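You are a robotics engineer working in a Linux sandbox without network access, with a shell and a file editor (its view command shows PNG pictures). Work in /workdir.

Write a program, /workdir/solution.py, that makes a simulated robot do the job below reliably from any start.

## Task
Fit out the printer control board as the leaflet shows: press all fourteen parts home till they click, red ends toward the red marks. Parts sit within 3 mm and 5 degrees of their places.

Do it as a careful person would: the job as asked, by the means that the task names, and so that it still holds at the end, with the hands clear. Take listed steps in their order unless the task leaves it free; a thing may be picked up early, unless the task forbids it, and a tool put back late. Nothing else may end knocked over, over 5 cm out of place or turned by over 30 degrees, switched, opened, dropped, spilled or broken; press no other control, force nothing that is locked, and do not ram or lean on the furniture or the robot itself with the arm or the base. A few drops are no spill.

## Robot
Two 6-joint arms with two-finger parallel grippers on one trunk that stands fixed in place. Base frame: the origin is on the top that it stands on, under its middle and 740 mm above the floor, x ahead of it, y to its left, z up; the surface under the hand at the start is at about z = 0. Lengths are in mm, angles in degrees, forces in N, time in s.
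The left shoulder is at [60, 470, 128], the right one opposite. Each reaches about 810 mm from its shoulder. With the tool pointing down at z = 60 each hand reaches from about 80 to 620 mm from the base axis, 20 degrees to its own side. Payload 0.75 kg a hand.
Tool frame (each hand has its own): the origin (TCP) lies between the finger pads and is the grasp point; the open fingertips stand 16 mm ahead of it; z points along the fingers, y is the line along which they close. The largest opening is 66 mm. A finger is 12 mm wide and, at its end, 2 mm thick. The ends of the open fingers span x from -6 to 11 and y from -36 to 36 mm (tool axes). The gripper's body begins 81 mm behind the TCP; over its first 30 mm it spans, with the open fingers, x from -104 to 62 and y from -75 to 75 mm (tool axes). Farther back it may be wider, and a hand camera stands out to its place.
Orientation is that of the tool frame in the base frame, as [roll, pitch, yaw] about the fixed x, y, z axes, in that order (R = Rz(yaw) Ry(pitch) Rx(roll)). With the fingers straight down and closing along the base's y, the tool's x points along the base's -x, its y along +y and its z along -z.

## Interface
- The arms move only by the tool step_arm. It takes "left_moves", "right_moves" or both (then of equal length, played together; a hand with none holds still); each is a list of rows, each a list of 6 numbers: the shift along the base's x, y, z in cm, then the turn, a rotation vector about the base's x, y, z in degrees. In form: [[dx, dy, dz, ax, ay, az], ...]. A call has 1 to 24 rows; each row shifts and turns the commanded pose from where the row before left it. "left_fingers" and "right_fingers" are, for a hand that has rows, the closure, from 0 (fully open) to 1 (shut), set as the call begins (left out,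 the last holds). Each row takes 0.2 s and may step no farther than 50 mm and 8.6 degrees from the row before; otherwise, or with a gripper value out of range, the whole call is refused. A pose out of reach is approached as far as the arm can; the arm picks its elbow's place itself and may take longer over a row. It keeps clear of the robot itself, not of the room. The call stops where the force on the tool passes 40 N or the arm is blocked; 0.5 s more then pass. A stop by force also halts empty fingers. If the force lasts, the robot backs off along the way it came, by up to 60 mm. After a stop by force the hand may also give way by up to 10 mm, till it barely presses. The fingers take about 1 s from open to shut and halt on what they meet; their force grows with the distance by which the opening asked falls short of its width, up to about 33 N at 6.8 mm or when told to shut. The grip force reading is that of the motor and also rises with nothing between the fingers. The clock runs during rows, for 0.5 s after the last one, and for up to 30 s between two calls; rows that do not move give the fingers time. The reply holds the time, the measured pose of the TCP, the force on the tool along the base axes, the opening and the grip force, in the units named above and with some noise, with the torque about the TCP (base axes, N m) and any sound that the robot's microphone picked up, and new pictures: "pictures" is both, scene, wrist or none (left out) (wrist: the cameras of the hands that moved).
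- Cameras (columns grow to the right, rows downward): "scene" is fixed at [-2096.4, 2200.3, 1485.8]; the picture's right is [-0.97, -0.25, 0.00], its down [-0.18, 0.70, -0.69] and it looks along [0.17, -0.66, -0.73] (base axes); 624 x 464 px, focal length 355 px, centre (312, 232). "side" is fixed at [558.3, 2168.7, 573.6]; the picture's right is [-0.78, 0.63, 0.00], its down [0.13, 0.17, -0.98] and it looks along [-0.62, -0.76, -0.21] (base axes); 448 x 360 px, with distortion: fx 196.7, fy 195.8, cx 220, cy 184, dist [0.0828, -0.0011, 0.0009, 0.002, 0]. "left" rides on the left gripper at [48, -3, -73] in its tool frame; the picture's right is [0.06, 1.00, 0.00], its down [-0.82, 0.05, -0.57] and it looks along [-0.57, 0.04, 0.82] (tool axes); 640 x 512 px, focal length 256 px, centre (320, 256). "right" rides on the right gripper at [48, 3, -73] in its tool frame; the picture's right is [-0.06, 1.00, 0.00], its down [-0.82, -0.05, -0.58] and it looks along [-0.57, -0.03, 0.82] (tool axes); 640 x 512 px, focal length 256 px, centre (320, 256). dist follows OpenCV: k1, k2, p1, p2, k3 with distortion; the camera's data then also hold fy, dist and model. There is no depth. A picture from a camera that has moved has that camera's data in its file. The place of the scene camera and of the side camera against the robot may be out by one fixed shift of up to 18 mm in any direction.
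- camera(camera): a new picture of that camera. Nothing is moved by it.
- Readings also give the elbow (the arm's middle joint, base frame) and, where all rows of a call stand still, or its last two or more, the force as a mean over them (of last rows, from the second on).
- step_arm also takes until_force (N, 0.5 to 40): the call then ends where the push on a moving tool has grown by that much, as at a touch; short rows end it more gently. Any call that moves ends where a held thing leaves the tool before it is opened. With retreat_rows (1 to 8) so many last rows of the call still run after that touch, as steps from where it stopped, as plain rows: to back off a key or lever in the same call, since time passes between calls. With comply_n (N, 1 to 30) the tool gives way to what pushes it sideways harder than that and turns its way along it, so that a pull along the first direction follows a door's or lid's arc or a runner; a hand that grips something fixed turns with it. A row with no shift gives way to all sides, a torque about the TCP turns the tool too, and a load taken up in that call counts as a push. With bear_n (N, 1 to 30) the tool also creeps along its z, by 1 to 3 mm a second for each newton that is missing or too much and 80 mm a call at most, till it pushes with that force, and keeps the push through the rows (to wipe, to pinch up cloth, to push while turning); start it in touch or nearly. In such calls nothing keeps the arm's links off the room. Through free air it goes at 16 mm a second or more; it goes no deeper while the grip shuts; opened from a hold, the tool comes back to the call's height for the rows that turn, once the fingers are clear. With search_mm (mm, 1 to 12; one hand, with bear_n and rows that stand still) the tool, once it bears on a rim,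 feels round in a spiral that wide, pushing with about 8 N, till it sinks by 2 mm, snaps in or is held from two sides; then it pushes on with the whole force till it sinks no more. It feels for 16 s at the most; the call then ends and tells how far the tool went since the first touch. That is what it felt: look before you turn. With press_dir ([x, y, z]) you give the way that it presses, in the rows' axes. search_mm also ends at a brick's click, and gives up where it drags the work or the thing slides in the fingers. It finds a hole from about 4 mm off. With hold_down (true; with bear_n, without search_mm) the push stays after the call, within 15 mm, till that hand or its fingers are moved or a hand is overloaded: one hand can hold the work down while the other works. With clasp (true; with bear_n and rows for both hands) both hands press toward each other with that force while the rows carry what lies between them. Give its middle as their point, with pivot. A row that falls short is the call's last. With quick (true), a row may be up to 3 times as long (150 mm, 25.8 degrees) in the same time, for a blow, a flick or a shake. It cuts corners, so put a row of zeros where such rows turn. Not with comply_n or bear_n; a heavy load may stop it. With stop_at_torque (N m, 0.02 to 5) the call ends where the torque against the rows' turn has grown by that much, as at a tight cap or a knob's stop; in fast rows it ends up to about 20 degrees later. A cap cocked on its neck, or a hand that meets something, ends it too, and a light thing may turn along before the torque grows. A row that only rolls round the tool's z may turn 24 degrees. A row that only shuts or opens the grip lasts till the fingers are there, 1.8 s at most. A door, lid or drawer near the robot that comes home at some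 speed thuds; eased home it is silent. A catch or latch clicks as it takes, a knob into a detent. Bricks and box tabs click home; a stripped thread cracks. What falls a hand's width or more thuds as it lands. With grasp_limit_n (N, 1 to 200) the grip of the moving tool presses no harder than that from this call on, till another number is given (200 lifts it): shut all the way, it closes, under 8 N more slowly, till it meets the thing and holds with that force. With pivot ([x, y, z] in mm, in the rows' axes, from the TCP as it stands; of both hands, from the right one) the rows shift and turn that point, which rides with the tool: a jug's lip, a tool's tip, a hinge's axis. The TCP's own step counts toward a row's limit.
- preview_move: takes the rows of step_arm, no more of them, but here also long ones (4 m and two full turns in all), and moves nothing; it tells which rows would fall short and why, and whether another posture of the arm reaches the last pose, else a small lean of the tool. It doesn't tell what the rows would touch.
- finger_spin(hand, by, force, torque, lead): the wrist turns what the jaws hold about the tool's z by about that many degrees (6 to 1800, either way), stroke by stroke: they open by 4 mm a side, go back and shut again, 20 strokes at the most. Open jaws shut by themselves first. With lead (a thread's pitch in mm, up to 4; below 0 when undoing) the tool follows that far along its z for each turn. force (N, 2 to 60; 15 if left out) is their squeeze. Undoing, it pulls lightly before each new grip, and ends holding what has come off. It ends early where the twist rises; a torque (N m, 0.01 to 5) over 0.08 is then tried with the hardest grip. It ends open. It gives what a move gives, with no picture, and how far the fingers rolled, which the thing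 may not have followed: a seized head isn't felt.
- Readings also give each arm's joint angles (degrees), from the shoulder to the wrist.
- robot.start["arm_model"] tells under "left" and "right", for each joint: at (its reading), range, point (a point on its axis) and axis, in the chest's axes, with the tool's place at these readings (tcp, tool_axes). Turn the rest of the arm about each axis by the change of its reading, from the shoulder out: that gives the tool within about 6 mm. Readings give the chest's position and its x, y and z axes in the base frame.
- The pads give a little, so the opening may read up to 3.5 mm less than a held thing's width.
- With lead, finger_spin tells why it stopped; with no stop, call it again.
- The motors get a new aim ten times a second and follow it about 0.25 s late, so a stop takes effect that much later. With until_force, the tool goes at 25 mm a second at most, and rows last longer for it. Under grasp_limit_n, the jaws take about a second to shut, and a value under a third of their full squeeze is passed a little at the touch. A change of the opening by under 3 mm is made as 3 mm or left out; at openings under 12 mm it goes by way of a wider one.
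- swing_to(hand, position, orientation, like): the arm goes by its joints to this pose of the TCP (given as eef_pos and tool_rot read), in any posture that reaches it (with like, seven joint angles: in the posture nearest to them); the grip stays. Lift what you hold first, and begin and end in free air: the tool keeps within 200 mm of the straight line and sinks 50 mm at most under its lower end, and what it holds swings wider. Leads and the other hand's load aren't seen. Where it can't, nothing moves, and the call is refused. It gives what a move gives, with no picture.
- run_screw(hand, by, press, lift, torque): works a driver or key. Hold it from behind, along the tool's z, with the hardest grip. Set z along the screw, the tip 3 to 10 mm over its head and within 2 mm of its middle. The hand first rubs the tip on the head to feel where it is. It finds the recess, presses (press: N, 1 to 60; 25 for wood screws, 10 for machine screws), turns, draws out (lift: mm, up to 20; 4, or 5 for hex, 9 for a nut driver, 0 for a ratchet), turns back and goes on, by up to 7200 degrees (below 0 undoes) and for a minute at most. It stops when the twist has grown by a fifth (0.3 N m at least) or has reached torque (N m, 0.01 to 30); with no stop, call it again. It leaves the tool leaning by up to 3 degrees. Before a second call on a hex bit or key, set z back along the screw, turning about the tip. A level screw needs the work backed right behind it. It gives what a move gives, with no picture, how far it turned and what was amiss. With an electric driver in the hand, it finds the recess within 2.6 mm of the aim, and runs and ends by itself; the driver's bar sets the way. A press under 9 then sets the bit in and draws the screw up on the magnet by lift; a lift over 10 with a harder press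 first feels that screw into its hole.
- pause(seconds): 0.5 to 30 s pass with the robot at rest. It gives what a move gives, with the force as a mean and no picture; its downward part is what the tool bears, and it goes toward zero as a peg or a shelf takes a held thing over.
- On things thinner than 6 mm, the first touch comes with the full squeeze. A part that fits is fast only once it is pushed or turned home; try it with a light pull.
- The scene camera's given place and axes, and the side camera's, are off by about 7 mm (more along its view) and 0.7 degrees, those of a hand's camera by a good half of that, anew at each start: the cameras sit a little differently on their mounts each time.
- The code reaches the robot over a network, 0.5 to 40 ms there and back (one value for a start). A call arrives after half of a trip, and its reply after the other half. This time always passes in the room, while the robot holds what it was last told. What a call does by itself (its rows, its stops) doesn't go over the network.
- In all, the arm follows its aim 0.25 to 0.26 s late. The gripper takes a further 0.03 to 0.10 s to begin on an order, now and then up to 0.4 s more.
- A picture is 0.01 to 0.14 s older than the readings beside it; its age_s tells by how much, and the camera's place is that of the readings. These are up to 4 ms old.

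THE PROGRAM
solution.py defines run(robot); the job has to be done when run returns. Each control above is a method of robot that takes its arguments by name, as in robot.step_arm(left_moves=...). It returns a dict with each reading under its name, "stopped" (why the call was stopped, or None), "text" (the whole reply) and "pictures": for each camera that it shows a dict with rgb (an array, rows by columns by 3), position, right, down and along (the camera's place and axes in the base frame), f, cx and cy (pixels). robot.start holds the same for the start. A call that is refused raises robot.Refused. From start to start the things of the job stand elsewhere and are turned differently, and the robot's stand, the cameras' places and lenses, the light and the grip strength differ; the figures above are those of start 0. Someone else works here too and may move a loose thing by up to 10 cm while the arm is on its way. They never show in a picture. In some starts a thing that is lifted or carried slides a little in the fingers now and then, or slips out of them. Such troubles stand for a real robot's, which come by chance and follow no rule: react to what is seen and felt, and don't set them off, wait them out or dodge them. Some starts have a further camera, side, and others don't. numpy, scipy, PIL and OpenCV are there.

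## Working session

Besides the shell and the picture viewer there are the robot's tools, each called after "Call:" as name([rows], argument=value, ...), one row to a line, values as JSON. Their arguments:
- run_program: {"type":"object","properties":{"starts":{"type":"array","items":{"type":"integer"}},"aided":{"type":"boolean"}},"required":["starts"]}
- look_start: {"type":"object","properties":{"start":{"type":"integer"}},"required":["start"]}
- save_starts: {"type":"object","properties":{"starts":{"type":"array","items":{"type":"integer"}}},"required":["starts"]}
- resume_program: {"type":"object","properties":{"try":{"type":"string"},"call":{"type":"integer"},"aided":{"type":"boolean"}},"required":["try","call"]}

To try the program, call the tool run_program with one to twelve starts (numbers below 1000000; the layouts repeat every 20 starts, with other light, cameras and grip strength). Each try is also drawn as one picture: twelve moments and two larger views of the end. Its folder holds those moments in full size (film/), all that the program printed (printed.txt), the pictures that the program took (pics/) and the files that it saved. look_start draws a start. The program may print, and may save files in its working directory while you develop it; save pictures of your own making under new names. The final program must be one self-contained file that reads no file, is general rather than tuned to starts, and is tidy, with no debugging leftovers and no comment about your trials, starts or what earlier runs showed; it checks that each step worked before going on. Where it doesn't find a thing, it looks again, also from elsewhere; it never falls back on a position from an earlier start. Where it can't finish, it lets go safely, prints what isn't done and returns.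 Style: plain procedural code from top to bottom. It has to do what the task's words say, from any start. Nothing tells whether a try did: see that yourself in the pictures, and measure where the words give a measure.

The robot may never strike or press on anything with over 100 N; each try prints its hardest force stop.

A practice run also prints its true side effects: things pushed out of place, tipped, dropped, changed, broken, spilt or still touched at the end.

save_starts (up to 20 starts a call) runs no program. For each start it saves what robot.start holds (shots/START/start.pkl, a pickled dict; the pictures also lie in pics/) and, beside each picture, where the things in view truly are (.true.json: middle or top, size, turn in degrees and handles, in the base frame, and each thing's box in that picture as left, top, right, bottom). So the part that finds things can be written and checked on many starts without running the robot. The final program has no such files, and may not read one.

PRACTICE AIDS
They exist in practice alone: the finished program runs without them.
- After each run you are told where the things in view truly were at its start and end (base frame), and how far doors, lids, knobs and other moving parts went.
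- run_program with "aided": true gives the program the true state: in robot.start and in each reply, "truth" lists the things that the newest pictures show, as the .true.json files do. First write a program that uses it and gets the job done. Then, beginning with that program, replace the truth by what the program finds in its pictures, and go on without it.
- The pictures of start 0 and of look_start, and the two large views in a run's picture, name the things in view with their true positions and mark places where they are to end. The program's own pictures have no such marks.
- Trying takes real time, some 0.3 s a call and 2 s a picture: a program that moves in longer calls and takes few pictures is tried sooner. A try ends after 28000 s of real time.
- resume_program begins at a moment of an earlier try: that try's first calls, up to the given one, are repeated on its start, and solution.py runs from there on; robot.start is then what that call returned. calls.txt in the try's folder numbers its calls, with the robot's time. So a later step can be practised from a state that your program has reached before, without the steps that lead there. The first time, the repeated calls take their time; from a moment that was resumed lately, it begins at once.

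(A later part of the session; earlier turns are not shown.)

```bash
cd /workdir && cat src/e_arm.py src/f_space.py
```

```text
# Moving an arm.

SIDE = dict(left=1, right=-1)
TOOL = np.array([[0, 0, 1.0], [0, 1, 0], [-1, 0, 0]])
UPPER, OFFSET, FORE, HAND = 300.0, 60.0, 300.0, 199.7
REST = [[0.0] * 6]

# For each joint, in degrees and degrees per N m: the half width of its friction band and how that grows with the load,
# how far the reading droops under the aim, and how far the link sags under the reading.
SLACK = np.array([0.13, 0.57, 0.29, 0.11, 0.21, 0.12])
SLACK_PER_LOAD = np.array([0, 0.08, 0.02, 0, 0, 0])
DROOP = np.array([0, 0.18, 0.095, 0.8, 0.35, 0])
SAG = np.array([0, 0, 0, 0.35, 0.35, 0])


def spin(axis, degrees):
    c, s = np.cos(np.radians(degrees)), np.sin(np.radians(degrees))
    R = np.eye(3)
    a, b = (axis + 1) % 3, (axis + 2) % 3
    R[a, a], R[a, b], R[b, a], R[b, b] = c, -s, s, c
    return R


def linkage(hand, q):
    """Joint places, joint axes and the tool's pose at these joint angles."""
    place, R = np.array([60, 470 * SIDE[hand], 128.0]), np.eye(3)
    places, axes = [], []
    for axis, angle, link in zip((2, 1, 1, 0, 1, 0), q - [0, 0, 90, 0, 0, 0],
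                                 ((0, 0, 0), (OFFSET, 0, UPPER), (FORE, 0, 0), (0, 0, 0), (0, 0, 0), (HAND, 0, 0))):
        places.append(place)
        axes.append(R[:, axis])
        R = R @ spin(axis, angle)
        place = place + R @ link
    T = np.eye(4)
    T[:3, :3], T[:3, 3] = R @ TOOL, place
    return np.array(places), np.array(axes), T


def forward(hand, q):
    return linkage(hand, q)[2]


def jacobian(hand, q):
    """The tool's shift and turn for a degree of each joint."""
    places, axes, T = linkage(hand, q)
    return np.vstack([np.radians(np.cross(axes, T[:3, 3] - places)).T, axes.T])


def backward(hand, T):
    """Joint angles for a tool pose; out of reach, the elbow comes out straight."""
    F = T[:3, :3] @ TOOL.T
    wrist = T[:3, 3] - HAND * F[:, 0] - [60, 470 * SIDE[hand], 128]
    upper, crank = np.hypot(OFFSET, UPPER), np.arctan2(OFFSET, UPPER)
    bend = np.arccos(np.clip((wrist @ wrist - upper ** 2 - FORE ** 2) / (2 * upper * FORE), -1, 1))
    lean = np.arctan2(np.hypot(*wrist[:2]), wrist[2]) - np.arctan2(FORE * np.sin(bend), upper + FORE * np.cos(bend))
    q = np.degrees([np.arctan2(wrist[1], wrist[0]), lean - crank, bend + crank])
    W = (spin(2, q[0]) @ spin(1, q[1] + q[2] - 90)).T @ F
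    return np.r_[q, np.degrees([np.arctan2(W[1, 0], -W[2, 0]), np.arccos(np.clip(W[0, 0], -1, 1)), np.arctan2(W[0, 1], W[0, 2])])]


def weights(hand, q):
    """Torque of the arm's own weight on each joint, in N m."""
    places, axes, T = linkage(hand, q)
    masses = ((1, 0.8, (places[1] + places[2]) / 2), (2, 0.75, (places[2] + places[3]) / 2 + 30 * axes[3]), (5, 0.85, places[4] + 90 * axes[5]))
    return sum(mass * 9.81e-3 * (np.arange(6) <= last) * ((at - places)[:, 0] * axes[:, 1] - (at - places)[:, 1] * axes[:, 0])
               for last, mass, at in masses)


def true_pose(arm, q=None):
    q = arm['q'] if q is None else q
    return forward(arm['hand'], q + arm['zero'] + arm['sag'] * weights(arm['hand'], q)) @ arm['tool']


def readings_for(arm, T):
    q = backward(arm['hand'], T @ inv(arm['tool'])) - arm['zero']
    return q - arm['sag'] * weights(arm['hand'], q)


def take_readings(arm, reply):
    hand = arm['hand']
    T = frame(reply[hand + '_eef_pos'])
    T[:3, :3] = Rotation.from_euler('xyz', reply[hand + '_tool_rot'], degrees=True).as_matrix()
    arm.update(q=backward(hand, T), read=T, gap=reply[hand + '_finger_gap'], force=np.array(reply[hand + '_ft_force']), reply=reply)


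def friction(arm, q):
    """The middle of the band of aims within which the joints stay at these readings, and its half width."""
    load = weights(arm['hand'], q)
    return q - arm['droop'] * load, arm['slack'] + SLACK_PER_LOAD * abs(load)


def aim_rates(arm):
    """How the joints' aims change with a shift of the commanded pose in the base frame and a turn of it in its own."""
    rates = inv(jacobian(arm['hand'], backward(arm['hand'], arm['aim'])))
    return np.c_[rates[:, :3], rates[:, 3:] @ arm['aim'][:3, :3]]


def reset_aim(arm):
    """At the start and after a stop, the commanded pose is the one that holds the arm where it is."""
    arm['aim'] = forward(arm['hand'], 0.2 * arm['q'] + 0.8 * friction(arm, arm['q'])[0])
    spread = 0.25 * inv(aim_rates(arm))
    arm['doubt'][:6] = arm['doubt'][:, :6] = 0
    arm['doubt'][:6, :6] = spread @ spread.T


def learn_aim(arm, side, known):
    """Corrects the commanded pose, the slack and the droop from the joints that are known to lie at one side of their band."""
    centre, slack = friction(arm, arm['q'])
    miss = (centre + slack * side - backward(arm['hand'], arm['aim']))[known]
    H = np.c_[aim_rates(arm), -np.diag(side), np.diag(weights(arm['hand'], arm['q']))][known]
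    doubt, noise = arm['doubt'] + np.diag([0.15] * 3 + [0.03] * 3 + [0] * 12) ** 2, 0.17 ** 2 * np.eye(len(miss))
    if miss @ np.linalg.solve(H @ doubt @ H.T + noise, miss) > 40:
        doubt = doubt + np.diag([10] * 3 + [1.5] * 3 + [0] * 12) ** 2
    gain = doubt @ H.T @ inv(H @ doubt @ H.T + noise)
    x = gain @ miss
    arm.update(aim=frame(x[:3]) @ arm['aim'] @ frame(turn=x[3:6]), slack=arm['slack'] + x[6:12], droop=arm['droop'] + x[12:],
               doubt=doubt - gain @ H @ doubt)


def rows_through(arm, aims):
    """Rows that take the commanded pose through these joint angles."""
    rows, last = [], arm['aim']
    for aim in aims:
        T = forward(arm['hand'], aim)
        row = np.r_[(T[:3, 3] - last[:3, 3]) / 10, twist(T @ inv(last))[3:]]
        count = int(max(norm(row[:3]) / 4.8, norm(row[3:]) / 8)) + 1
        rows += [(row / count).tolist()] * count
        last = T
    return rows


def play(arm, rows, picture=False, **options):
    """Runs any number of rows and keeps track of the readings and the commanded pose. Tells whether they all ran without a stop."""
    for first in range(0, len(rows), 24):
        try:
            reply = arm['robot'].step_arm(**{arm['hand'] + '_moves': rows[first:first + 24]}, **options,
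                                          pictures='wrist' if picture and first + 24 >= len(rows) else 'none')
        except arm['robot'].Refused as refusal:
            print('A move was refused:', refusal)
            return False
        for row in np.array(rows[first:first + 24]):
            arm['aim'] = frame(arm['aim'][:3, 3] + 10 * row[:3], row[3:]) @ frame(-arm['aim'][:3, 3]) @ arm['aim']
        arm['clicks'] += 'heard' in reply['text'] and 'snap' in reply['text']
        for each in arm['both']:
            take_readings(each, reply)
            if reply['stopped']:
                reset_aim(each)
        if reply['stopped']:
            return False
    return True


def drive(arm, path, picture=False, rest=1, free=True, **options):
    """Follows joint readings, aiming past each joint's friction in the way it turns. Tells whether it got through."""
    start = last = arm['q']
    centre, slack = friction(arm, start)
    lead = backward(arm['hand'], arm['aim']) - centre
    side = before = np.clip(lead / slack, -1, 1)
    stuck = np.clip(lead - slack * side, -0.5, 0.5) * (len(path) == 1)
    aims, run = [], np.zeros(6)
    for q in path:
        side = np.clip(side + (q - last) / 0.04, -1, 1)
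        run = np.clip(run + q - last, -0.5, 0.5)
        centre, slack = friction(arm, q)
        aims.append(centre + slack * side + stuck * (side == before))
        last = q
    if not play(arm, rows_through(arm, aims) + REST * rest, picture, **options):
        return False
    known = (abs(side) == 1) & ((run * side > 0.4) | ((arm['q'] - start) * side > 0.2) & (len(path) < 8))
    if free and known.any():
        learn_aim(arm, side, known)
    return True


def line(arm, start, end, step):
    """Joint readings along a straight way between two true poses."""
    turn = twist(end @ inv(start))[3:]
    count = int(max(norm(end[:3, 3] - start[:3, 3]) / step, norm(turn) / 6)) + 1
    path = []
    for share in np.arange(1, count + 1) / count:
        T = frame(turn=share * turn) @ start
        T[:3, 3] = start[:3, 3] + share * (end[:3, 3] - start[:3, 3])
        path.append(readings_for(arm, T))
    return path


def arc(arm, start, end):
    """Joint readings evenly spaced between two sets of them."""
    count = int(np.max(abs(end - start) / [3, 3, 4, 6, 6, 7])) + 1
    return [start + (end - start) * k / count for k in range(1, count + 1)]


def settle(arm, T, within, tries, point=(0, 0, 16), free=True):
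    """Corrects the pose in small steps, mostly by the wrist, till a point of the tool is that close, across and in height.
    Tells whether it moved without a stop."""
    for _ in range(tries):
        now = true_pose(arm)
        miss = np.r_[apply(T, point) - apply(now, point), twist(T @ inv(now))[3:]]
        if norm(miss[:2]) < within[0] and abs(miss[2]) < within[1] and norm(miss[3:]) < 1.2:
            break
        J = jacobian(arm['hand'], arm['q'])
        J[:3] += np.radians(np.cross(J[3:].T, now[:3, :3] @ point)).T
        scale = np.array([1 / within[0], 1 / within[0], 1 / within[1], 0.6, 0.6, 0.6])
        best = None
        for joints in ((3, 4, 5), (0, 4, 5), (0, 1, 4, 5), (0, 1, 3, 4, 5), (0, 1, 2, 3, 4, 5)):
            A = (J * scale[:, None])[:, joints]
            step = np.linalg.lstsq(A, miss * scale, rcond=None)[0]
            cost = norm(A @ step - miss * scale) + 0.5 * (1 in joints) + 0.3 * (2 in joints) + 0.1 * (0 in joints)
            if best is None or cost < best[0]:
                best = cost, np.bincount(joints, step, 6)
        if not drive(arm, [arm['q'] + best[1]], free=free):
            return False
    return True


# Keeping clear of things.

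TIP = np.array([3.3, 0, 16])


def lattice(low, high, step):
    """Points on the faces of a box."""
    axes = [np.linspace(a, b, int((b - a) / step) + 2) for a, b in zip(low, high)]
    points = np.stack(np.meshgrid(*axes), -1).reshape(-1, 3)
    return points[((points == low) | (points == high)).any(1)]


BODY = np.vstack([lattice((-28, -75, -100), (16, 75, -70), 16), lattice((-105, -22, -128), (-60, 22, -78), 16),
                  lattice((38, -7, -92), (62, 7, -68), 13), lattice((-35, -35, -235), (35, 35, -110), 36)])
FINGER = np.array([(x, y, 16 - d) for d in (0, 3, 6, 10, 14, 19, 25, 32, 40, 50, 60)
                   for x in np.linspace(-1.6 - 0.38 * d, 8.3 + 0.194 * d + 7 * (d > 55), 4) for y in (0.105 * d, min(1.5 + 0.44 * d, 24))])


def finger_points(gap):
    return np.vstack([(FINGER + (0, gap / 2, 0)) * (1, s, 1) for s in (-1, 1)])


def bounds(solids, T):
    """The boxes round some solids, each as the inverse of its middle's pose and its half sizes."""
    return [(inv(T @ frame((s[0].min(0) + s[0].max(0)) / 2)), np.ptp(s[0], axis=0) / 2) for s in solids]


def part_bounds(kind, T):
    size = np.array(KINDS[kind]['size'])
    return [(inv(T @ frame((0, 0, size[2] / 2))), size / 2)]


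def obstacles(job, but=None):
    """Boxes round the board, the fixtures, the mast and the parts."""
    boxes = bounds([s for s in BOARD if np.ptp(s[0][:, 2]) > 1] + FIXTURES, job['board']) + bounds([PLATE], raised(job['board'], -2.6))
    boxes += bounds([box(0, 0, 100, 100, 0, 80, BLACK), box(-40, 0, 130, 50, 80, 400, BLACK)], np.eye(4))
    for kind, T in job['seated'].values():
        boxes += part_bounds(kind, job['board'] @ T)
    for part in job['loose']:
        if part is not but:
            boxes += part_bounds(part['kind'], part['pose'])
    return np.array([b[0] for b in boxes]), np.array([b[1] for b in boxes])


def floor_of(job):
    return job['board'][2, 3] - BOARD_HEIGHT


def ground_under(job, points):
    """The height of the level surface under each point."""
    places, heights = apply(inv(job['board']), points)[:, :2], np.full(len(points), -BOARD_HEIGHT * 1.0)
    for corners, _, _ in MATS + [PLATE] + BOARD[:2]:
        heights[((places > corners[:, :2].min(0)) & (places < corners[:, :2].max(0))).all(1)] = corners[:, 2].max()
    return job['board'][2, 3] + heights


def grounded(job, kind, T):
    """The part's pose at the height where it touches the surface under it, and how far it may lean there."""
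    corners = outline_of(kind, T)
    ground = ground_under(job, corners)
    if np.ptp(ground) > 4:
        ground = np.full(len(corners), np.median(ground))
    return raised(T, -(corners[:, 2] - ground).min() - np.ptp(ground) / 3), 1 + 2.5 * np.ptp(ground)


def distances(boxes, points):
    """How far each point is from the nearest box."""
    poses, halves = boxes
    low, high = points.min(0), points.max(0)
    centres = -np.einsum('bji,bj->bi', poses[:, :3, :3], poses[:, :3, 3])
    near = norm(centres - np.clip(centres, low, high), axis=1) < norm(halves, axis=1) + 30
    if not near.any():
        return np.full(len(points), 30.0)
    beyond = abs(points @ poses[near, :3, :3].transpose(0, 2, 1) + poses[near, None, :3, 3]) - halves[near, None]
    return np.minimum((norm(np.maximum(beyond, 0), axis=2) + np.minimum(beyond.max(2), 0)).min(0), 30)


def from_leaflet(job, points):
    """How far each point is in front of the plane that the leaflet leans in."""
    x, y, z = apply(inv(job['board']), points).T
    return 0.81 * (job['leaflet'] - x) + 0.59 * (z + BOARD_HEIGHT)


def room(job, boxes, T, gap):
    """The least room round the fingers, and round the rest of the hand."""
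    tips, body = apply(T, finger_points(gap)), apply(T, BODY)
    body_room = min(distances(boxes, body).min(), from_leaflet(job, body).min(), body[:, 2].min() - floor_of(job) - 3)
    low = body[body[:, 2] < floor_of(job) + 40]
    if len(low):
        body_room = min(body_room, np.maximum(on_map(job['free'], low), low[:, 2] - floor_of(job) - 25).min())
    return distances(boxes, tips).min(), body_room


def strain(job, arm, q):
    """Grows as a joint nears the end of its range, or the elbow the wall on the right; over 1 the pose is not to be used."""
    elbow = 470 * SIDE[arm['hand']] + np.sin(np.radians(q[0])) * (spin(1, q[1]) @ (OFFSET, 0, UPPER))[0]
    return max((50 - q[2]) / 22, (q[1] - 55) / 11, (q[4] - 105) / 15, (25 - q[4]) / 15, (abs(q[5]) - 150) / 16, (abs(q[3]) - 120) / 40,
               (q[2] - 150) / 15, (abs(q[0]) - 100) / 20, (job['board'][1, 3] - 630 - elbow) / 40, 0)


def drawn_in(arm, T):
    """The pose, shifted toward the shoulder as far as the arm's reach asks."""
    wrist = T[:3, 3] - HAND * T[:3, 2] - [60, 470 * SIDE[arm['hand']], 128]
    over = 1 - np.sqrt(max(590 ** 2 - wrist[2] ** 2, 1)) / norm(wrist[:2])
    return frame((*(-max(over, 0) * wrist[:2]), 0)) @ T


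def travel(job, arm, T, picture=False, **options):
    """Takes the hand up, across and down to a pose, above everything on the table."""
    boxes, now = obstacles(job), true_pose(arm)
    outline = np.vstack([finger_points(66), BODY])
    best = None
    for height in (85, 115, 150, 200):
        a, b = (drawn_in(arm, raised(P, max(0, floor_of(job) + height - apply(P, outline)[:, 2].min()))) for P in (now, T))
        across = arc(arm, readings_for(arm, a), readings_for(arm, b))
        points = np.vstack([apply(true_pose(arm, q), outline[::3]) for q in across])
        margin = min(distances(boxes, points[points[:, 0] < 120]).min() if points[:, 0].min() < 120 else 30,
                     from_leaflet(job, points).min(), points[:, 2].min() - floor_of(job) - 55)
        if best is None or margin > best[0] + 2:
            best = margin, line(arm, now, a, 14) + across + line(arm, b, T, 14)
        if margin > 20:
            break
    return drive(arm, best[1], picture, 3 if picture else 1, **options)


def downward(place, yaw, tilt=0, roll=0):
    """A tool pose with its fingers down and its fingertips at a place."""
    return frame(place, (0, 0, yaw)) @ frame(turn=(0, 180 + tilt, 0)) @ frame(turn=(roll, 0, 0)) @ frame(-TIP)


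def park(job, arm):
    home = downward((215, 400 * SIDE[arm['hand']], 220), 0)
    if norm(true_pose(arm)[:3, 3] - home[:3, 3]) > 60:
        travel(job, arm, home)


def take_turn(job, arm):
    """Gets the other arm out of this one's way."""
    job['active'] = arm
    for other in arm['both']:
        if other is not arm:
            park(job, other)


# A map of the table, in cells.

CELL, MAP_CORNER, MAP_SHAPE = 2.0, np.array([-100.0, -600.0]), (400, 600)
MAP_PLACES = np.moveaxis(np.indices(MAP_SHAPE), 0, -1) * CELL + MAP_CORNER


def on_map(table, points):
    cells = np.clip(np.round((points[..., :2] - MAP_CORNER) / CELL), 0, np.array(MAP_SHAPE) - 1).astype(int)
    return table[cells[..., 0], cells[..., 1]]
```

```bash
cd /workdir && cat src/g_calib.py src/h_survey.py
```

```text
# Pictures, and measuring the arms against the board.

def take_shot(arm):
    """The picture in the last reply, or else a new one."""
    if arm['hand'] not in (arm['reply'].get('pictures') or {}):
        play(arm, REST * 2, picture=True)
    picture = arm['reply']['pictures'][arm['hand']]
    rgb, f, cx, cy = picture['rgb'], picture['f'], picture['cx'], picture['cy']
    if picture.get('dist') is not None:
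        lenses = [np.array([[f, 0, cx - 0.5], [0, fy, cy - 0.5], [0, 0, 1.0]]) for fy in (picture.get('fy', f), f)]
        rgb = cv2.undistort(rgb, lenses[0], np.array(picture['dist'], float), None, lenses[1])
    return place_shot(arm, dict(rgb=rgb.astype('f'), lens=np.array([f, cx, cy], float), q=arm['q'], gap=arm['gap']))


def place_shot(arm, shot):
    """Sets where the camera was and what the fingers hide."""
    shot['pose'] = true_pose(arm, shot['q']) @ arm['mount']
    shot['up'] = shot['pose'][2, :3]
    shot['hidden'] = grow(cover_of(shot, [(fingers(shot['gap']) + knuckles(shot['gap']), inv(arm['mount']))]), 3)
    return shot


def measure_mount(arm, shots):
    """Finds the camera's place on the hand from the fingers' outline in these pictures."""
    T = inv(arm['mount'])
    dark = [cv2.resize(np.clip(1 - np.ptp(s['rgb'], axis=2) / 14, -1, 1).clip(max=np.clip((100 - s['rgb'].max(2)) / 25, -1, 1)),
                       None, fx=0.5, fy=0.5, interpolation=cv2.INTER_AREA) for s in shots]
    found = []
    for along in range(-24, 25, 3):
        guess = frame((0, 0, along)) @ T
        match = 0
        for shot, darkness in zip(shots, dark):
            height, width = shot['hidden'].shape
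            drawn = (render([(fingers(shot['gap']), guess)], shot['lens'], (0, 0, width, height), 0.5, shot['up'])[1] > 0).astype('f')
            outline = drawn - cv2.GaussianBlur(drawn, (0, 0), 5)
            match = match + cv2.matchTemplate(np.pad(darkness, 14, 'edge'), outline, cv2.TM_CCORR) / norm(outline)
        _, score, _, at = cv2.minMaxLoc(match)
        found.append((score, frame((*(2 * (np.array(at) - 14) / shots[0]['lens'][0] * apply(guess, (0, 0, -5))[2]), 0)) @ guess))
    T = max(found, key=lambda f: f[0])[1]
    for reaches in ((12, 8, 5), (4, 3, 2), (2, 2)):
        total, weighted = np.diag(np.full(6, 0.01)), np.zeros(6)
        for shot in shots:
            bare = dict(shot, hidden=grow(cover_of(shot, [(knuckles(shot['gap']), T)]), 4))
            fitted, score, information = fit_pose(bare, fingers(shot['gap']), T, [3, 3, 3, 2, 2, 2], reaches, own_colours=True)
            total, weighted = total + information * score, weighted + information * score @ twist(inv(T) @ fitted)
        x = np.linalg.solve(total, weighted)
        T = T @ frame(x[:3], x[3:])
    arm['mount'] = inv(T)


def turn_columns(T, places, axes):
    """How a pose moves, in its own frame, for a degree about each of these axes."""
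    return np.c_[np.radians(np.cross(axes, T[:3, 3] - places)) @ T[:3, :3], axes @ T[:3, :3]].T


def calibrate(job):
    """Fits the joints' zeros, their sag, the tools' offsets and the board's place to all sights of the board."""
    spread = np.r_[[300, 300, 1.5, 0.1, 0.1, 30], [3, 1.5, 1.5, 3, 3, 3, 0.01, 0.05, 0.15, 0.2, 0.2, 0.01, 1, 1, 1.5, 0.5, 0.5, 0.5] * 2]
    for _ in range(4):
        board = job['board']
        H = np.diag(spread ** -2)
        b = H @ np.concatenate([[0, 0, BOARD_HEIGHT - board[2, 3], *-twist(board)[3:5], 0]]
                               + [np.r_[-arm['zero'], SAG - arm['sag'], -twist(arm['tool'])] for arm in job['arms']])
        for index, q, seen, weight in job['sights']:
            arm = job['arms'][index]
            load, tool = weights(arm['hand'], q), true_pose(arm, q)
            places, axes, _ = linkage(arm['hand'], q + arm['zero'] + arm['sag'] * load)
            miss = twist(inv(board) @ tool @ arm['mount'] @ seen)
            joints = turn_columns(board, places, axes)
            J = np.zeros((6, len(spread)))
            J[:, :6] = np.eye(6)
            J[:, 6 + 18 * index:24 + 18 * index] = -np.c_[joints, joints * load, np.vstack([board[:3, :3].T @ tool[:3, :3], np.zeros((3, 3))]),
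                                                         turn_columns(board, tool[:3, 3], tool[:3, :3].T)]
            weight = weight / (1 + miss @ weight @ miss / 30) ** (0.5 * (len(job['sights']) > 4))
            H, b = H + J.T @ weight @ J, b + J.T @ weight @ miss
        x = np.linalg.solve(H, b)
        job['board'] = board @ frame(x[:3], x[3:6])
        for arm, y in zip(job['arms'], x[6:].reshape(2, 18)):
            arm.update(zero=arm['zero'] + y[:6], sag=arm['sag'] + y[6:12], tool=arm['tool'] @ frame(y[12:15], y[15:]))


def board_solids(job):
    return BOARD + [solid for kind, T in job['seated'].values() for solid in moved(KINDS[kind]['solids'], T)]


def sight_board(job, arm, shot, guesses, reaches, spread):
    """Fits the board in a picture and keeps the sight for calibration. Gives its pose in the camera, or None."""
    best = None, 0, None
    for guess in guesses:
        best = max(best, fit_pose(shot, board_solids(job), guess, spread, reaches), key=lambda fit: fit[1])
        if best[1] > 0.6:
            break
    if best[1] < 0.42:
        return None
    noise = inv(best[2] + np.diag(np.array(spread) ** -2.0) / 100) + np.diag([0.5, 0.5, 0.5, 0.15, 0.15, 0.1]) ** 2
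    job['sights'].append((int(arm is job['arms'][1]), shot['q'], best[0], inv(noise)))
    return best[0]


def search_board(job, arm, shot, places):
    seen = sight_board(job, arm, shot, search_pose(shot, BOARD, GROUND, places), (8, 5, 3, 2), [30, 30, 30, 8, 8, 8])
    if seen is not None:
        if len(job['sights']) == 1:
            found = twist(shot['pose'] @ seen)
            job['board'] = frame((*found[:2], BOARD_HEIGHT), (0, 0, found[5]))
        calibrate(job)
    return seen is not None


def around(T):
    return [T @ frame((x, y, 0)) for x, y in ((0, 0), (30, 0), (-30, 0), (0, 30), (0, -30))]


def viewing(arm, target, distance, yaw, tilt, roll=0, slant=20):
    """The tool pose from which the camera has a place at this distance, so many degrees off the fingers' direction."""
    T = downward((0, 0, 0), yaw, tilt, roll)
    ray = np.array([-np.sin(np.radians(slant)), 0, np.cos(np.radians(slant))])
    return frame(target - apply(T, arm['mount'][:3, 3] + distance * ray)) @ T


def usable_view(job, arm, boxes, T, height):
    return (strain(job, arm, backward(arm['hand'], T) - arm['zero']) < 0.8 and apply(T, finger_points(66))[:, 2].min() > floor_of(job) + height
            and min(room(job, boxes, T, 66)) > 20)


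def find_board(job, arm):
    """Looks over the table till the board is seen."""
    side = SIDE[arm['hand']]
    for x, y, yaw in ((340, 110, 0), (280, 160, 0), (300, 260, 0), (220, 60, 0)):
        travel(job, arm, drawn_in(arm, downward((x, y * side, 190), yaw)), picture=True)
        shot = take_shot(arm)
        places = [frame((a, b, BOARD_HEIGHT)) for a in (250, 310, 370) for b in range(-240, 241, 60)]
        if job['sights']:
            places = around(job['board'])
        if search_board(job, arm, shot, places):
            return True
    return False


def measure_arm(job, arm):
    """Finds the camera's mount and the board, then views the board from postures that differ widely."""
    shots = arm['shots']
    for closure, x in ((0.6, 290), (0.0, 330)):
        travel(job, arm, drawn_in(arm, downward((x, 130 * SIDE[arm['hand']], 200), 0, -8)), picture=True, **{arm['hand'] + '_fingers': closure})
        shots.append(take_shot(arm))
    measure_mount(arm, shots)
    if not find_board(job, arm):
        return False
    boxes, views, used = obstacles(job), [], [arm['q']]
    for distance in (190, 230, 280, 340, 400):
        views += [T for yaw in range(0, 360, 30) for tilt in (-30, -10, 10) for roll in (-20, 0, 20)
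                  for T in [viewing(arm, job['board'][:3, 3], distance, yaw, tilt, roll)] if usable_view(job, arm, boxes, T, 90)]
        if len(views) > 25:
            break
    for _ in range(min(6, len(views))):
        T = views.pop(int(np.argmax([min(norm((backward(arm['hand'], T) - q) * (2, 2, 1, 1, 1, 0.4)) for q in used) for T in views])))
        travel(job, arm, T, picture=True)
        used.append(arm['q'])
        shot = take_shot(arm)
        shots.append(shot)
        search_board(job, arm, shot, around(job['board']))
    before = arm['mount']
    measure_mount(arm, shots)
    arm['tool'] = arm['tool'] @ before @ inv(arm['mount'])
    calibrate(job)
    return True


# Surveying the table.

SPOTS = np.array([(x, y, 8) for x in range(30, 571, 15) for y in range(-450, 421, 15)], float)


def measure_leaflet(job):
    """Finds the leaflet's foot, where the table's shade gives way to white paper."""
    ahead, across = np.meshgrid(np.arange(145.0, 215), np.arange(-110, 111, 4.0), indexing='ij')
    places = apply(job['board'], np.stack([ahead, across, np.full(ahead.shape, -BOARD_HEIGHT)], -1))
    feet = []
    for arm in job['arms']:
        for shot in arm['shots']:
            shot = place_shot(arm, shot)
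            shown = [in_sight(shot, column) == 1 for column in places.transpose(1, 0, 2)]
            if sum(shown) > 12:
                profile = np.median(sample(shot['rgb'], project(shot['lens'], apply(inv(shot['pose']), places[:, shown])) - 0.5).min(2), axis=1)
                feet.append(ahead[np.argmax(profile[4:] - profile[:-4]), 0] - 4)
    if len(feet) > 2:
        job['leaflet'] = np.median(feet)


def spots_in_view(arm, camera):
    """Which spots of the table a camera pose shows well."""
    uv = project(arm['lens'], apply(inv(camera), SPOTS))
    u, v = np.clip(uv, 0, np.array(arm['clear'].shape[::-1]) - 1).astype(int).T
    return arm['clear'][v, u] & (norm(SPOTS - camera[:3, 3], axis=1) < min(350, 1.35 * camera[2, 3]))


def survey_views(job, arm):
    shot = [shot for shot in arm['shots'] if shot['gap'] > 60][-1]
    arm.update(lens=shot['lens'], clear=~grow(np.pad(shot['hidden'], 1, constant_values=True), 16)[1:-1, 1:-1])
    boxes = obstacles(job)
    views = [viewing(arm, np.array([x, y, 0]), 250, yaw, tilt, slant=7) for x in range(70, 561, 70) for y in range(-385, 386, 70)
             for yaw, tilt in ((0, 0), (0, -15), (90, 0), (-90, 0), (180, 12), (-50 * SIDE[arm['hand']], -15))]
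    return [(T, spots_in_view(arm, T @ arm['mount'])) for T in views if usable_view(job, arm, boxes, T, 90)]


def on_the_table(job, places):
    """Whether a loose part can be at these places."""
    x, y, _ = np.moveaxis(apply(inv(job['board']), places), -1, 0)
    return ((abs(x) > 62) | (abs(y) > 106)) & (x < job['leaflet'] + 35) & (norm(places[..., :2], axis=-1) > 50) & (places[..., 0] > 0)


def look_from(job, arm, T):
    """Takes a picture of the table with open fingers, and notes where the table is plain."""
    take_turn(job, arm)
    travel(job, arm, T, picture=True, **{arm['hand'] + '_fingers': 0.0})
    shot = take_shot(arm)
    C = inv(shot['pose'])
    tone = cv2.GaussianBlur(np.log(shot['rgb'] + 25), (0, 0), 1.5)
    busy = norm(np.dstack([cv2.Sobel(tone, -1, 1, 0), cv2.Sobel(tone, -1, 0, 1)]), axis=2) / 8 > 0.05
    places = np.dstack([MAP_PLACES, np.full(MAP_SHAPE, floor_of(job))])
    u, v = np.moveaxis(np.clip(project(shot['lens'], apply(C, places)), 0, np.array(busy.shape[::-1]) - 1).astype(int), -1, 0)
    shown = arm['clear'][v, u] & (norm(places - shot['pose'][:3, 3], axis=2) < 1.5 * shot['pose'][2, 3])
    job['plain'][shown] = ~grow(busy, 1)[v, u][shown]
    job['free'] = cv2.distanceTransform(job['plain'].astype('u1'), cv2.DIST_L2, 3) * CELL
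    return weigh_colours(shot, floor_of(job) + 1, [(board_solids(job), C @ job['board'])])


def note_part(job, part):
    """Lists a loose part, unless a better sight of that place is listed."""
    part['trust'] = part['rating'] + 2 * np.log(part['pixels'])
    rivals = [other for other in job['loose'] if same_place(other, part)]
    if all(other['trust'] < part['trust'] for other in rivals):
        job['loose'] = [other for other in job['loose'] if not any(other is rival for rival in rivals)] + [part]


def open_sockets(job):
    return [index for index in range(len(SOCKETS)) if index not in job['seated']]


def kinds_to_find(job):
    return sorted({SOCKETS[index][0] for index in open_sockets(job)})


def survey(job, enough, least):
    """Looks at what has been seen least, till enough parts are listed or a view would show less than so many new spots."""
    while not enough():
        worth = 0.15 ** job['looked'] * on_the_table(job, SPOTS)
        gain, arm, T = max(((worth[seen].sum() * (1 if arm is job['active'] else 0.7), arm, T) for arm in job['arms'] for T, seen in arm['views']),
                           key=lambda view: view[0])
        if gain < least:
            return
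        shot = look_from(job, arm, T)
        job['looked'] += spots_in_view(arm, T @ arm['mount'])
        found = find_parts(shot, kinds_to_find(job), floor_of(job) + 1,
                           lambda place: on_the_table(job, place) and norm(place - shot['pose'][:3, 3]) < 380)
        for part in without_doubles([part for part in found if part['rating'] > 5.5]):
            if part['rating'] > 6.3:
                note_part(job, part)


def listed(job, kind, trust):
    return [part for part in job['loose'] if part['kind'] == kind and part['trust'] > trust]


def forget(job, part):
    job['loose'] = [other for other in job['loose'] if other is not part]


def close_views(job, arm, place):
    """Two views of a place from different sides."""
    boxes, views = obstacles(job), []
    offset = job['chance'].uniform(0, 30)
    for distance in (150, 175, 205, 240):
        for yaw in np.arange(0, 360, 30) + offset:
            for tilt, roll in ((-10, 0), (0, 0), (12, 0), (28, 0), (0, 18), (0, -18), (-22, 0), (-12, 18), (-12, -18), (40, 0)):
                T = viewing(arm, place, distance, yaw, tilt, roll, 16)
                if usable_view(job, arm, boxes, T, 55):
                    ray = (T @ arm['mount'])[:3, 3] - place
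                    views.append((T, ray / norm(ray), backward(arm['hand'], T), distance))
        if len(views) > 20:
            break
    pairs = [(6 * min(norm(a[1] - b[1]), 0.65) + 5 * (min(a[1][2], 0.88) + min(b[1][2], 0.88)) - (a[3] + b[3]) / 80
              - (abs(a[2] - b[2]).max() + 0.3 * abs(a[2] - arm['q']).max()) / 100 + job['chance'].uniform(0, 0.3), a[0], b[0]) for a in views for b in views]
    return max(pairs, key=lambda pair: pair[0])[1:] if pairs else ()


def examine(job, arm, part):
    """Looks closely at a listed part from two sides and lists what is there. Gives the part anew, or None."""
    kind, place = part['kind'], middle(part['kind'], part['pose'])
    shots = [look_from(job, arm, T) for T in close_views(job, arm, place)]
    forget(job, part)
    guesses = [guess for shot in shots for guess in find_parts(shot, kinds_to_find(job), floor_of(job) + 1,
                                                               lambda at: norm(at[:2] - place[:2]) < 50) if guess['rating'] > 4]
    guesses = [guess for guess in guesses if guess['weight'] > max(other['weight'] for other in guesses if same_place(other, guess)) - 0.6]
    found = []
    for guess in guesses + [part]:
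        level, lean = grounded(job, guess['kind'], guess['pose'])
        views = [view for view in (judge(shot, guess['kind'], guess['pose'], lean) for shot in shots) if view]
        if not views:
            continue
        ratings = [view['rating'] for view in views] + [2]
        T = blend([(level, on_table(guess['kind'], level, (9, 9, 1.1), (lean + 0.5, lean + 0.5, 20)))] + [(view['pose'], view['doubt']) for view in views])
        found.append(dict(kind=guess['kind'], pose=T, rating=0.7 * max(ratings) + 0.3 * sorted(ratings)[-2], pixels=views[0]['pixels'],
                          weight=np.mean([view['weight'] for view in views]) - 0.5 * (len(views) < 2)))
    found = without_doubles([other for other in found if other['rating'] > 6])
    nearest = min([other for other in found if other['kind'] == kind], default=None, key=lambda other: norm(middle(kind, other['pose']) - place))
    if nearest:
        job['loose'] = [other for other in job['loose'] if not same_place(other, nearest)]
        note_part(job, nearest)
    for other in found:
        if other is not nearest:
            note_part(job, other)
    return nearest
```

```bash
cd /workdir && cat src/i_plan.py src/j_hand.py src/y_run.py
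```

```text
# Choosing grips.

def socket_poses(index):
    """A part's poses in the board's frame when it is home in this socket."""
    kind, mouth, turn = SOCKETS[index]
    turns = {'display': [0], 'processor': [0], 'driver': [0], 'knob': range(0, 360, 30)}.get(kind, [0, 180])
    return [frame(mouth, (0, 0, turn + more)) @ frame((0, 0, -KINDS[kind]['depth'])) for more in turns]


def grasps_of(kind, T):
    """Ways to hold a part that rests in this pose: the tool's pose on the part, the width there, and a cost."""
    size, up = KINDS[kind]['size'], T[2, :3]
    thin, bottom = abs(up) @ size < 8, outline_of(kind, T)[:, 2].min()
    grips = [(downward(point, 90 * (axis == 0) + turn), width, 0.4 * rank, firm) for rank, (axis, width, point, firm) in enumerate(KINDS[kind]['grips'])
             for turn in (range(0, 360, 15) if kind == 'knob' else (0, 180))]
    if up[2] < 0.5:
        grips += [(frame((0, 0, size[2] / 2), np.roll((0, 90 * way, 0), 2 * (abs(up[1]) > 0.5))) @ downward((0, 0, 0), turn), size[2], 3, False)
                  for way in (-1, 1) for turn in (0, 90, 180, 270)]
    grasps = []
    for G, width, cost, firm in grips:
        if abs(up @ G[:3, 1]) > 0.3 or (cost == 3 and abs(G[2, 1]) < 0.5):
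            continue
        level = np.degrees(np.arctan2(up @ G[:3, 0], -up @ G[:3, 2]))
        for lean in (0, 8, -8, 16, -16, 24, -24, 32, -32) + (-44, -47, -50, -53) * int(up[2] < 0.5):
            for roll in (0, 6, -6) if abs(lean) < 20 else (0,):
                hand = T @ G @ frame(TIP, (0, lean - level, 0)) @ frame(turn=(roll, 0, 0)) @ frame(-TIP)
                if kind == 'driver':
                    hand = frame(T[:3, 2] * abs(lean) / 12) @ hand
                height = apply(hand, finger_points(width))[:, 2].min() - bottom
                hand = raised(hand, -height if thin else max(2 - height, 0))
                grasps.append(dict(grip=inv(T) @ hand, square=G, width=width, firm=firm and not roll, thin=thin,
                                   cost=cost + (min(abs(lean), 36) / 25) ** 2 + abs(roll) / 3))
    return grasps


def effort(job, arm, boxes, T, gaps):
    """What it costs to have the hand in this pose, with the best of these openings; None where it cannot be."""
    q = readings_for(arm, T)
    stretch = max(strain(job, arm, q), strain(job, arm, readings_for(arm, raised(T, 30))))
    if stretch > 1:
        return None
    for gap in gaps:
        tips, body = room(job, boxes, T, gap)
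        if body < 4:
            return None
        if tips > 2.5:
            break
    if tips < -1.5:
        return None
    return 2.5 * stretch ** 2 + max(2.5 - tips, 0) * 0.8 + max(14 - body, 0) * 0.2 + (gaps[0] - gap) * 0.1 + (q[5] / 200) ** 2, gap


def pick_options(job, boxes, kind, T, grasps):
    """The grasps with which an arm can take a part from this pose."""
    options = []
    for grasp in grasps:
        for arm in [grasp['arm']] if 'arm' in grasp else job['arms']:
            found = effort(job, arm, boxes, T @ grasp['grip'], [min(grasp['width'] + more, 66) for more in (15, 10, 6)])
            if found:
                options.append(dict(grasp, arm=arm, gap=found[1], cost=grasp['cost'] + found[0]))
    return options


def socket_options(job, boxes, index, grasps):
    """The grasps with which an arm can press a part home."""
    options = []
    for grasp in grasps:
        if not grasp['firm'] or grasp['grip'][2, 2] > -0.65:
            continue
        for arm in [grasp['arm']] if 'arm' in grasp else job['arms']:
            for home in socket_poses(index)[:2] if SOCKETS[index][0] != 'knob' else socket_poses(index)[::2]:
                found = effort(job, arm, boxes, job['board'] @ home @ grasp['grip'], [grasp['width'] + 5])
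                if found:
                    options.append(dict(grasp, arm=arm, index=index, home=home, cost=grasp['cost'] + found[0]))
    return sorted(options, key=lambda option: option['cost'])


def free_spots(job, boxes):
    """Plain places near the board to set a part down on, with room round them; the best first."""
    x, y, _ = apply(inv(job['board']), SPOTS).T
    spots = SPOTS[(x < job['leaflet'] - 50) & (abs(y) < 235) & (on_map(job['free'], SPOTS) > 20)] * (1, 1, 0) + (0, 0, floor_of(job) + 1)
    spots = np.array([spot for spot in spots if distances(boxes, spot[None] + (0, 0, 8))[0] > 29
                      and np.ptp(ground_under(job, spot + lattice((-18, -18, 0), (18, 18, 0), 18))) == 0]).reshape(-1, 3)
    merit = np.minimum(on_map(job['free'], spots), 40) - norm(spots[:, :2] - (170, 0), axis=1) / 6
    chosen = []
    for spot in spots[np.argsort(-merit)]:
        if all(norm(spot - other) > 28 for other in chosen):
            chosen.append(spot)
    return chosen[:16]


def set_down_at(job, kind, T, spot, yaw):
    """The pose of a part that rests as it does now, level, at another place and turned by so much."""
    up = np.eye(3)[np.argmax(abs(T[2, :3]))]
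    up *= np.sign(up @ T[2, :3])
    level = frame(turn=Rotation.align_vectors([(0, 0, 1)], [T[:3, :3] @ up])[0].as_rotvec(degrees=True))
    T = frame(turn=(0, 0, yaw)) @ level @ T
    return grounded(job, kind, frame(spot - middle(kind, T)) @ T)[0]


def plan(job, part, its_turn, variety):
    """The next move for a part: a grasp, and its home or else a better place on the table to take it from."""
    kind, boxes = part['kind'], obstacles(job, part)
    index = next(index for index in open_sockets(job) if SOCKETS[index][0] == kind)
    grasps = [dict(grasp, cost=grasp['cost'] + variety * job['chance'].uniform(0, 0.6)) for grasp in grasps_of(kind, part['pose'])]
    picks = sorted(pick_options(job, boxes, kind, part['pose'], grasps), key=lambda option: option['cost'])
    best = next(iter(socket_options(job, boxes, index, picks)), None) if its_turn else None
    if not picks or (best and best['cost'] < picks[0]['cost'] + 4.5):
        return best
    presses = socket_options(job, boxes, index, grasps)[:6]
    for spot in free_spots(job, boxes):
        for yaw in range(0, 360, 20):
            T = set_down_at(job, kind, part['pose'], spot, yaw)
            onward = min([option['cost'] for option in pick_options(job, boxes, kind, T, presses)], default=30)
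            for option in picks[:24]:
                if best and option['cost'] + onward + 3 > best['cost']:
                    break
                found = effort(job, option['arm'], boxes, T @ option['grip'], [option['width'] + 8])
                if found and onward < 30 and (not best or option['cost'] + found[0] + onward + 3 < best['cost']):
                    best = dict(option, place=T, cost=option['cost'] + found[0] + onward + 3)
    return best


# Watching a held part.

TURNS = np.r_[-40:-10:5, -10:11:2, 15:41:5]
SLIDES = np.array([(0.27 * a - 0.45 * b, 0, 0.135 * a + 0.89 * b) for a in range(-30, 31) for b in range(-8, 9)])


def edge_field(shot):
    """The picture's edges as vectors at twice their angle, each scaled by the strongest edge close to it."""
    tone = cv2.GaussianBlur(np.log(shot['rgb'] + 20), (0, 0), 0.9)
    gx, gy = cv2.Sobel(tone, -1, 1, 0) / 8, cv2.Sobel(tone, -1, 0, 1) / 8
    strength = np.sqrt((gx * gx + gy * gy).sum(2)) + 1e-6
    field = np.dstack([(gx * gx - gy * gy).sum(2), 2 * (gx * gy).sum(2)])
    return field / (strength * (cv2.dilate(strength, np.ones((5, 5))) + 0.06))[..., None]


def marks_on(shot, solids, T, scenery):
    """Points on a body that the picture shows, in the body's frame, and the edge field there."""
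    own, front = (render(bodies, shot['lens'], (0, 0, *shot['hidden'].shape[::-1]), 1, shot['up'])[0] for bodies in ([(solids, T)], scenery))
    own = np.where(own > 0, own, cv2.dilate(own, np.ones((5, 5))))
    v, u = np.random.default_rng(0).permutation(np.argwhere(own > cv2.dilate(front, np.ones((5, 5)))))[:1200].T
    rays = np.c_[(np.c_[u, v] + 0.5 - shot['lens'][1:]) / shot['lens'][0], np.ones(len(u))]
    return apply(inv(T), rays / own[v, u][:, None]), edge_field(shot)[v, u]


def slides_since(arm, held, shot):
    """The likeliest plain slide of the part since its marks were taken, and the likeliest with any turn: its new pose, the turn and the match."""
    (points, vectors), field, C = held['marks'], edge_field(shot), inv(arm['mount'])
    found = []
    for turn in TURNS:
        T = frame(TIP, (0, turn, 0)) @ frame(-TIP) @ held['pose']
        places = (apply(C @ T, points) + (SLIDES @ C[:3, :3].T)[:, None]).astype('f')
        seen = sample(field, project(shot['lens'], places) - 0.5).reshape(len(SLIDES), -1)
        lengths = norm(SLIDES, axis=1)
        matches = seen @ vectors.ravel() / (norm(seen, axis=1) * norm(vectors) + 1) - 0.008 * lengths - 0.025 * (lengths > 0.4)
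        found.append(dict(pose=frame(SLIDES[matches.argmax()]) @ T, turn=turn, match=matches.max() - 0.004 * abs(turn)))
    return found[TURNS.tolist().index(0)], max(found, key=lambda slide: slide['match'])


def watch_held(job, arm, held, shot):
    """Follows the held part's pose in the hand, and notes how well it fits and whether it has turned there."""
    kind, tool, C = held['kind'], true_pose(arm, shot['q']), inv(arm['mount'])
    scenery = [(fingers(shot['gap'] + 0.8), C)] + [(KINDS[part['kind']]['solids'], inv(shot['pose']) @ part['pose']) for part in job['loose']]
    bare = dict(shot, hidden=grow(cover_of(shot, [(knuckles(shot['gap']), C)]), 3))
    if kind == 'relay':
        bare['rgb'] = cv2.morphologyEx(shot['rgb'], cv2.MORPH_OPEN, np.ones((5, 5)))

    def fitted(pose):
        return fit_part(bare, kind, tool @ pose, scenery, loosely(pose, apply(inv(pose), TIP), (0.8, 0.4, 0.6), (0.6, 0.3, 0.6)), (4, 3, 2))

    if len(held['marks'][0]) > 600:
        slide, turning = slides_since(arm, held, shot)
        if turning['match'] - slide['match'] + 0.3 * (fitted(turning['pose'])[1] - fitted(slide['pose'])[1]) > (0.015 if held['pressed'] else 0.06):
            slide = turning
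        if slide['match'] > 0.36:
            held.update(pose=slide['pose'], turned=held['turned'] or abs(slide['turn']) > 3)
        else:
            held['fit'] = 0
    T, edges, _ = fitted(held['pose'])
    if edges > max(held['fit'], 0.44):
        held.update(pose=inv(tool) @ T, fit=edges)
    held['marks'] = marks_on(shot, KINDS[kind]['solids'], C @ held['pose'], scenery)


# Taking, carrying and setting down.

def opening(arm, gap):
    return {arm['hand'] + '_fingers': float(np.clip(1 - gap / 66, 0, 1))}


def shift_by(arm, T, step=4, **options):
    return drive(arm, line(arm, true_pose(arm), T, step), **options)


def let_go(arm, gap):
    play(arm, REST * 2, **opening(arm, gap))
    shift_by(arm, raised(true_pose(arm), 28), 6, picture=True, rest=3)


def holding(arm, held):
    return abs(arm['gap'] - held['width'] + 1.5) < 2.3


def pick(job, part, option, trusting):
    """Takes hold of a part. Gives what is held, or None."""
    arm, kind, T = option['arm'], part['kind'], part['pose']
    take_turn(job, arm)
    above = outline_of(kind, T)[:, 2].max() + 9 - apply(T @ option['grip'], finger_points(option['gap']))[:, 2].min()
    if not travel(job, arm, raised(T @ option['grip'], above), picture=True, **opening(arm, option['gap'])):
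        return None
    shot, lean = take_shot(arm), grounded(job, kind, T)[1]
    view = judge(weigh_colours(shot, floor_of(job), [(board_solids(job), inv(shot['pose']) @ job['board'])]), kind, T, lean)
    if view and view['rating'] > 4.5:
        T = blend([(T, on_table(kind, T, (1, 1, 0.6), (1, 1, 2))), (view['pose'], view['doubt'])])
    elif not trusting and fit_part(shot, kind, T, [], on_table(kind, T, (1, 1, 0.6), (1, 1, 2)), (4, 3, 2))[1] < 0.3:
        return None
    goal = T @ option['grip']
    hover = raised(goal, 2.5 * option['thin'])
    if (settle(arm, raised(goal, above), (1.5, 4), 3) and shift_by(arm, hover) and settle(arm, hover, (1.1, 1.2), 3, TIP)
            and (not option['thin'] or shift_by(arm, raised(goal, -2), 1.5, free=False))):
        play(arm, REST * 2, picture=True, **opening(arm, 0))
        pose, G = inv(true_pose(arm)) @ T, option['square']
        at = apply(pose @ G, TIP)
        square = Rotation.align_vectors([(0, 1, 0)], [(pose @ G)[:3, 1]])[0].as_rotvec(degrees=True)
        held = dict(kind=kind, width=option['width'], thin=option['thin'], pose=frame(at * (1, 0, 1), square) @ frame(-at) @ pose,
                    marks=[[]], fit=0, turned=False, pressed=False)
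        if holding(arm, held):
            forget(job, part)
            watch_held(job, arm, held, take_shot(arm))
            return held
    let_go(arm, option['gap'])
    return None


def carry(job, arm, held, place):
    """Takes the held part to a pose and looks at it there. Gives the picture, or None where it did not get there in the grip."""
    for _ in range(3):
        arrived = travel(job, arm, place @ inv(held['pose']), picture=True)
        if not holding(arm, held):
            return None
        if arrived:
            shot = take_shot(arm)
            watch_held(job, arm, held, shot)
            return shot
    return None


def set_down(job, arm, held, place):
    """Sets the held part down on the table in this pose and lists it there. Where it has left the hand, the table is due for a new survey."""
    if arm['gap'] > 2.5:
        carry(job, arm, held, raised(place, 20))
    goal = place @ inv(held['pose'])
    if arm['gap'] > 2.5 and shift_by(arm, raised(goal, 3)) and settle(arm, raised(goal, 3), (2, 1.5), 2):
        shift_by(arm, raised(goal, -2), 1.5, free=False)
    if arm['gap'] > 2.5:
        let_go(arm, arm['gap'] + 10)
        job['loose'].append(dict(kind=held['kind'], pose=place, trust=20))
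    else:
        job['looked'][:] = 0


# Pressing parts home.

def board_from_here(job, shot, others):
    """The board's pose as this picture shows it."""
    seen, edges, _ = fit_pose(shot, board_solids(job), inv(shot['pose']) @ job['board'], [1.5, 1.5, 1.5, 0.4, 0.4, 0.4], (6, 4, 3, 2), others)
    return shot['pose'] @ seen if edges > 0.25 else job['board']


def bear_down(arm, **options):
    """Pushes straight down, aiming against the way that the soft joints give. A stop at the lightest touch then takes the push off."""
    J = jacobian(arm['hand'], arm['q'])[:3]
    give = J @ ((DROOP + SAG) * J[2]) * (0.25, 0.25, 1)
    pushing = play(arm, REST * 6, press_dir=(-give / norm(give)).tolist(), **options)
    for _ in range(3):
        pushing = pushing and play(arm, [[0, 0, -0.15, 0, 0, 0]] * 10, until_force=0.5)


def lower_into(arm, held, place):
    """Brings the pins down on the mouth of the socket, keeping them over it. Tells whether it moved without a stop."""
    goal, depth, pins = place @ inv(held['pose']), KINDS[held['kind']]['depth'], held['pose'][:3, 3]
    return (shift_by(arm, raised(goal, depth + 3), 2) and settle(arm, raised(goal, depth + 3), (0.5, 1.5), 5, pins)
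            and shift_by(arm, raised(goal, depth - 2.5), 1.5, free=False) and settle(arm, raised(goal, depth - 2.5), (0.6, 30), 2, pins, False))


def in_socket(arm, held, place):
    off = twist(inv(place) @ true_pose(arm) @ held['pose'])
    return holding(arm, held) and off[2] < KINDS[held['kind']]['depth'] - 2.5 and norm(off[:2]) < 3 and norm(off[3:]) < 9


def press_again(arm, held, place):
    """Lets a part straighten in its socket, takes a new grip on it there and pushes harder."""
    play(arm, REST * 2, **opening(arm, held['width'] + 5))
    settle(arm, raised(place, 1) @ inv(held['pose']), (0.7, 1), 3, TIP)
    play(arm, REST * 2, **opening(arm, 0))
    if holding(arm, held):
        bear_down(arm, bear_n=28)


def press_home(job, arm, held, home, tries):
    """Brings the held part over its socket and presses it in. Tells whether it clicked."""
    kind, clicks = held['kind'], arm['clicks']
    for attempt in range(tries, tries + (1 if held['thin'] else 4)):
        shot = carry(job, arm, held, raised(job['board'] @ home, KINDS[kind]['depth'] + 9))
        if not shot or ((held['turned'] or not held['fit']) and tries < 6):
            return False
        place = board_from_here(job, shot, [(KINDS[kind]['solids'], inv(arm['mount']) @ held['pose'])]) @ home
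        if not effort(job, arm, obstacles(job), place @ inv(held['pose']), [held['width'] + 2]):
            return False
        held['pressed'] = True
        if lower_into(arm, held, place):
            bear_down(arm, bear_n=24, search_mm=(2, 2, 3)[attempt % 3])
        if arm['clicks'] == clicks and in_socket(arm, held, place):
            bear_down(arm, bear_n=26)
        if arm['clicks'] == clicks and in_socket(arm, held, place):
            watch_held(job, arm, held, take_shot(arm))
        for _ in range(2):
            if arm['clicks'] == clicks and in_socket(arm, held, place):
                press_again(arm, held, place)
        if arm['clicks'] > clicks:
            let_go(arm, held['width'] + 6)
            return True
    return False


# The job.

def new_job(robot):
    arms = []
    for hand in SIDE:
        arm = dict(hand=hand, robot=robot, both=arms, zero=np.zeros(6), sag=SAG, tool=np.eye(4), shots=[], views=[],
                   clicks=0, slack=SLACK, droop=DROOP, doubt=np.diag(np.r_[np.zeros(6), 0.15 * SLACK, 0.15 * DROOP] ** 2))
        take_readings(arm, robot.start)
        reset_aim(arm)
        picture = robot.start['pictures'][hand]
        camera = frame(picture['position'])
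        camera[:3, :3] = Rotation.from_matrix(np.array([picture['right'], picture['down'], picture['along']]).T).as_matrix()
        arm['mount'] = inv(arm['read']) @ camera
        arms.append(arm)
    return dict(arms=arms, active=None, board=frame((330, 0, BOARD_HEIGHT)), sights=[], seated={}, loose=[], leaflet=155.0,
                looked=np.zeros(len(SPOTS)), plain=np.zeros(MAP_SHAPE, bool), free=np.zeros(MAP_SHAPE, 'f'), chance=np.random.default_rng(0))


def move_part(job, part, its_turn, attempt):
    """Looks at a listed part again, takes it up, and presses it home or sets it down. Tells whether it had a way to do so."""
    place, option = middle(part['kind'], part['pose']), plan(job, part, its_turn, 0)
    part = examine(job, option['arm'] if option else job['arms'][int(place[1] < 0)], part)
    if not part:
        job['looked'][norm(SPOTS - place, axis=1) < 120] = 0
        return True
    option = plan(job, part, its_turn, max(attempt - 1, 0))
    if not option:
        return False
    held = pick(job, part, option, attempt > 3)
    if held and 'home' in option and press_home(job, option['arm'], held, option['home'], attempt):
        job['seated'][option['index']] = part['kind'], option['home']
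        job['loose'] = [other for other in job['loose'] if other['kind'] in kinds_to_find(job)]
    elif held:
        set_down(job, option['arm'], held, option.get('place', part['pose']))
    return True


def make_room(job, part):
    """Moves one of the parts next to this one to a free place."""
    def distance(other):
        return norm(middle(other['kind'], other['pose']) - middle(part['kind'], part['pose']))

    for other in sorted(job['loose'], key=distance):
        if not same_place(other, part) and distance(other) < 90 and plan(job, other, False, 0):
            return move_part(job, other, False, 0)
    return False


def fill_socket(job, index):
    """Finds a part for a socket and brings it home."""
    kind, blocked = SOCKETS[index][0], []
    for attempt in range(14):
        if index in job['seated']:
            return
        survey(job, lambda: listed(job, kind, 8), 15)
        survey(job, lambda: listed(job, kind, 0), 2)
        if not listed(job, kind, 0):
            return
        part = max(listed(job, kind, 0), key=lambda part: min(part['trust'], 12) - 5 * sum(same_place(part, other) for other in blocked))
        if not move_part(job, part, True, attempt) and not make_room(job, part):
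            blocked.append(part)


def fit_out(job):
    for arm in job['arms']:
        take_turn(job, arm)
        if not measure_arm(job, arm):
            print('The board was not found.')
            return
    measure_leaflet(job)
    for arm in job['arms']:
        arm['views'] = survey_views(job, arm)
    survey(job, lambda: False, 60)
    for _ in range(2):
        for index in open_sockets(job):
            fill_socket(job, index)
        job['looked'][:] = 0


def run(robot):
    job = new_job(robot)
    fit_out(job)
    for arm in job['arms']:
        park(job, arm)
    missing = [SOCKETS[index][0] for index in open_sockets(job)]
    print('Not fitted: ' + ', '.join(missing) if missing else 'All fourteen parts clicked home.')
```

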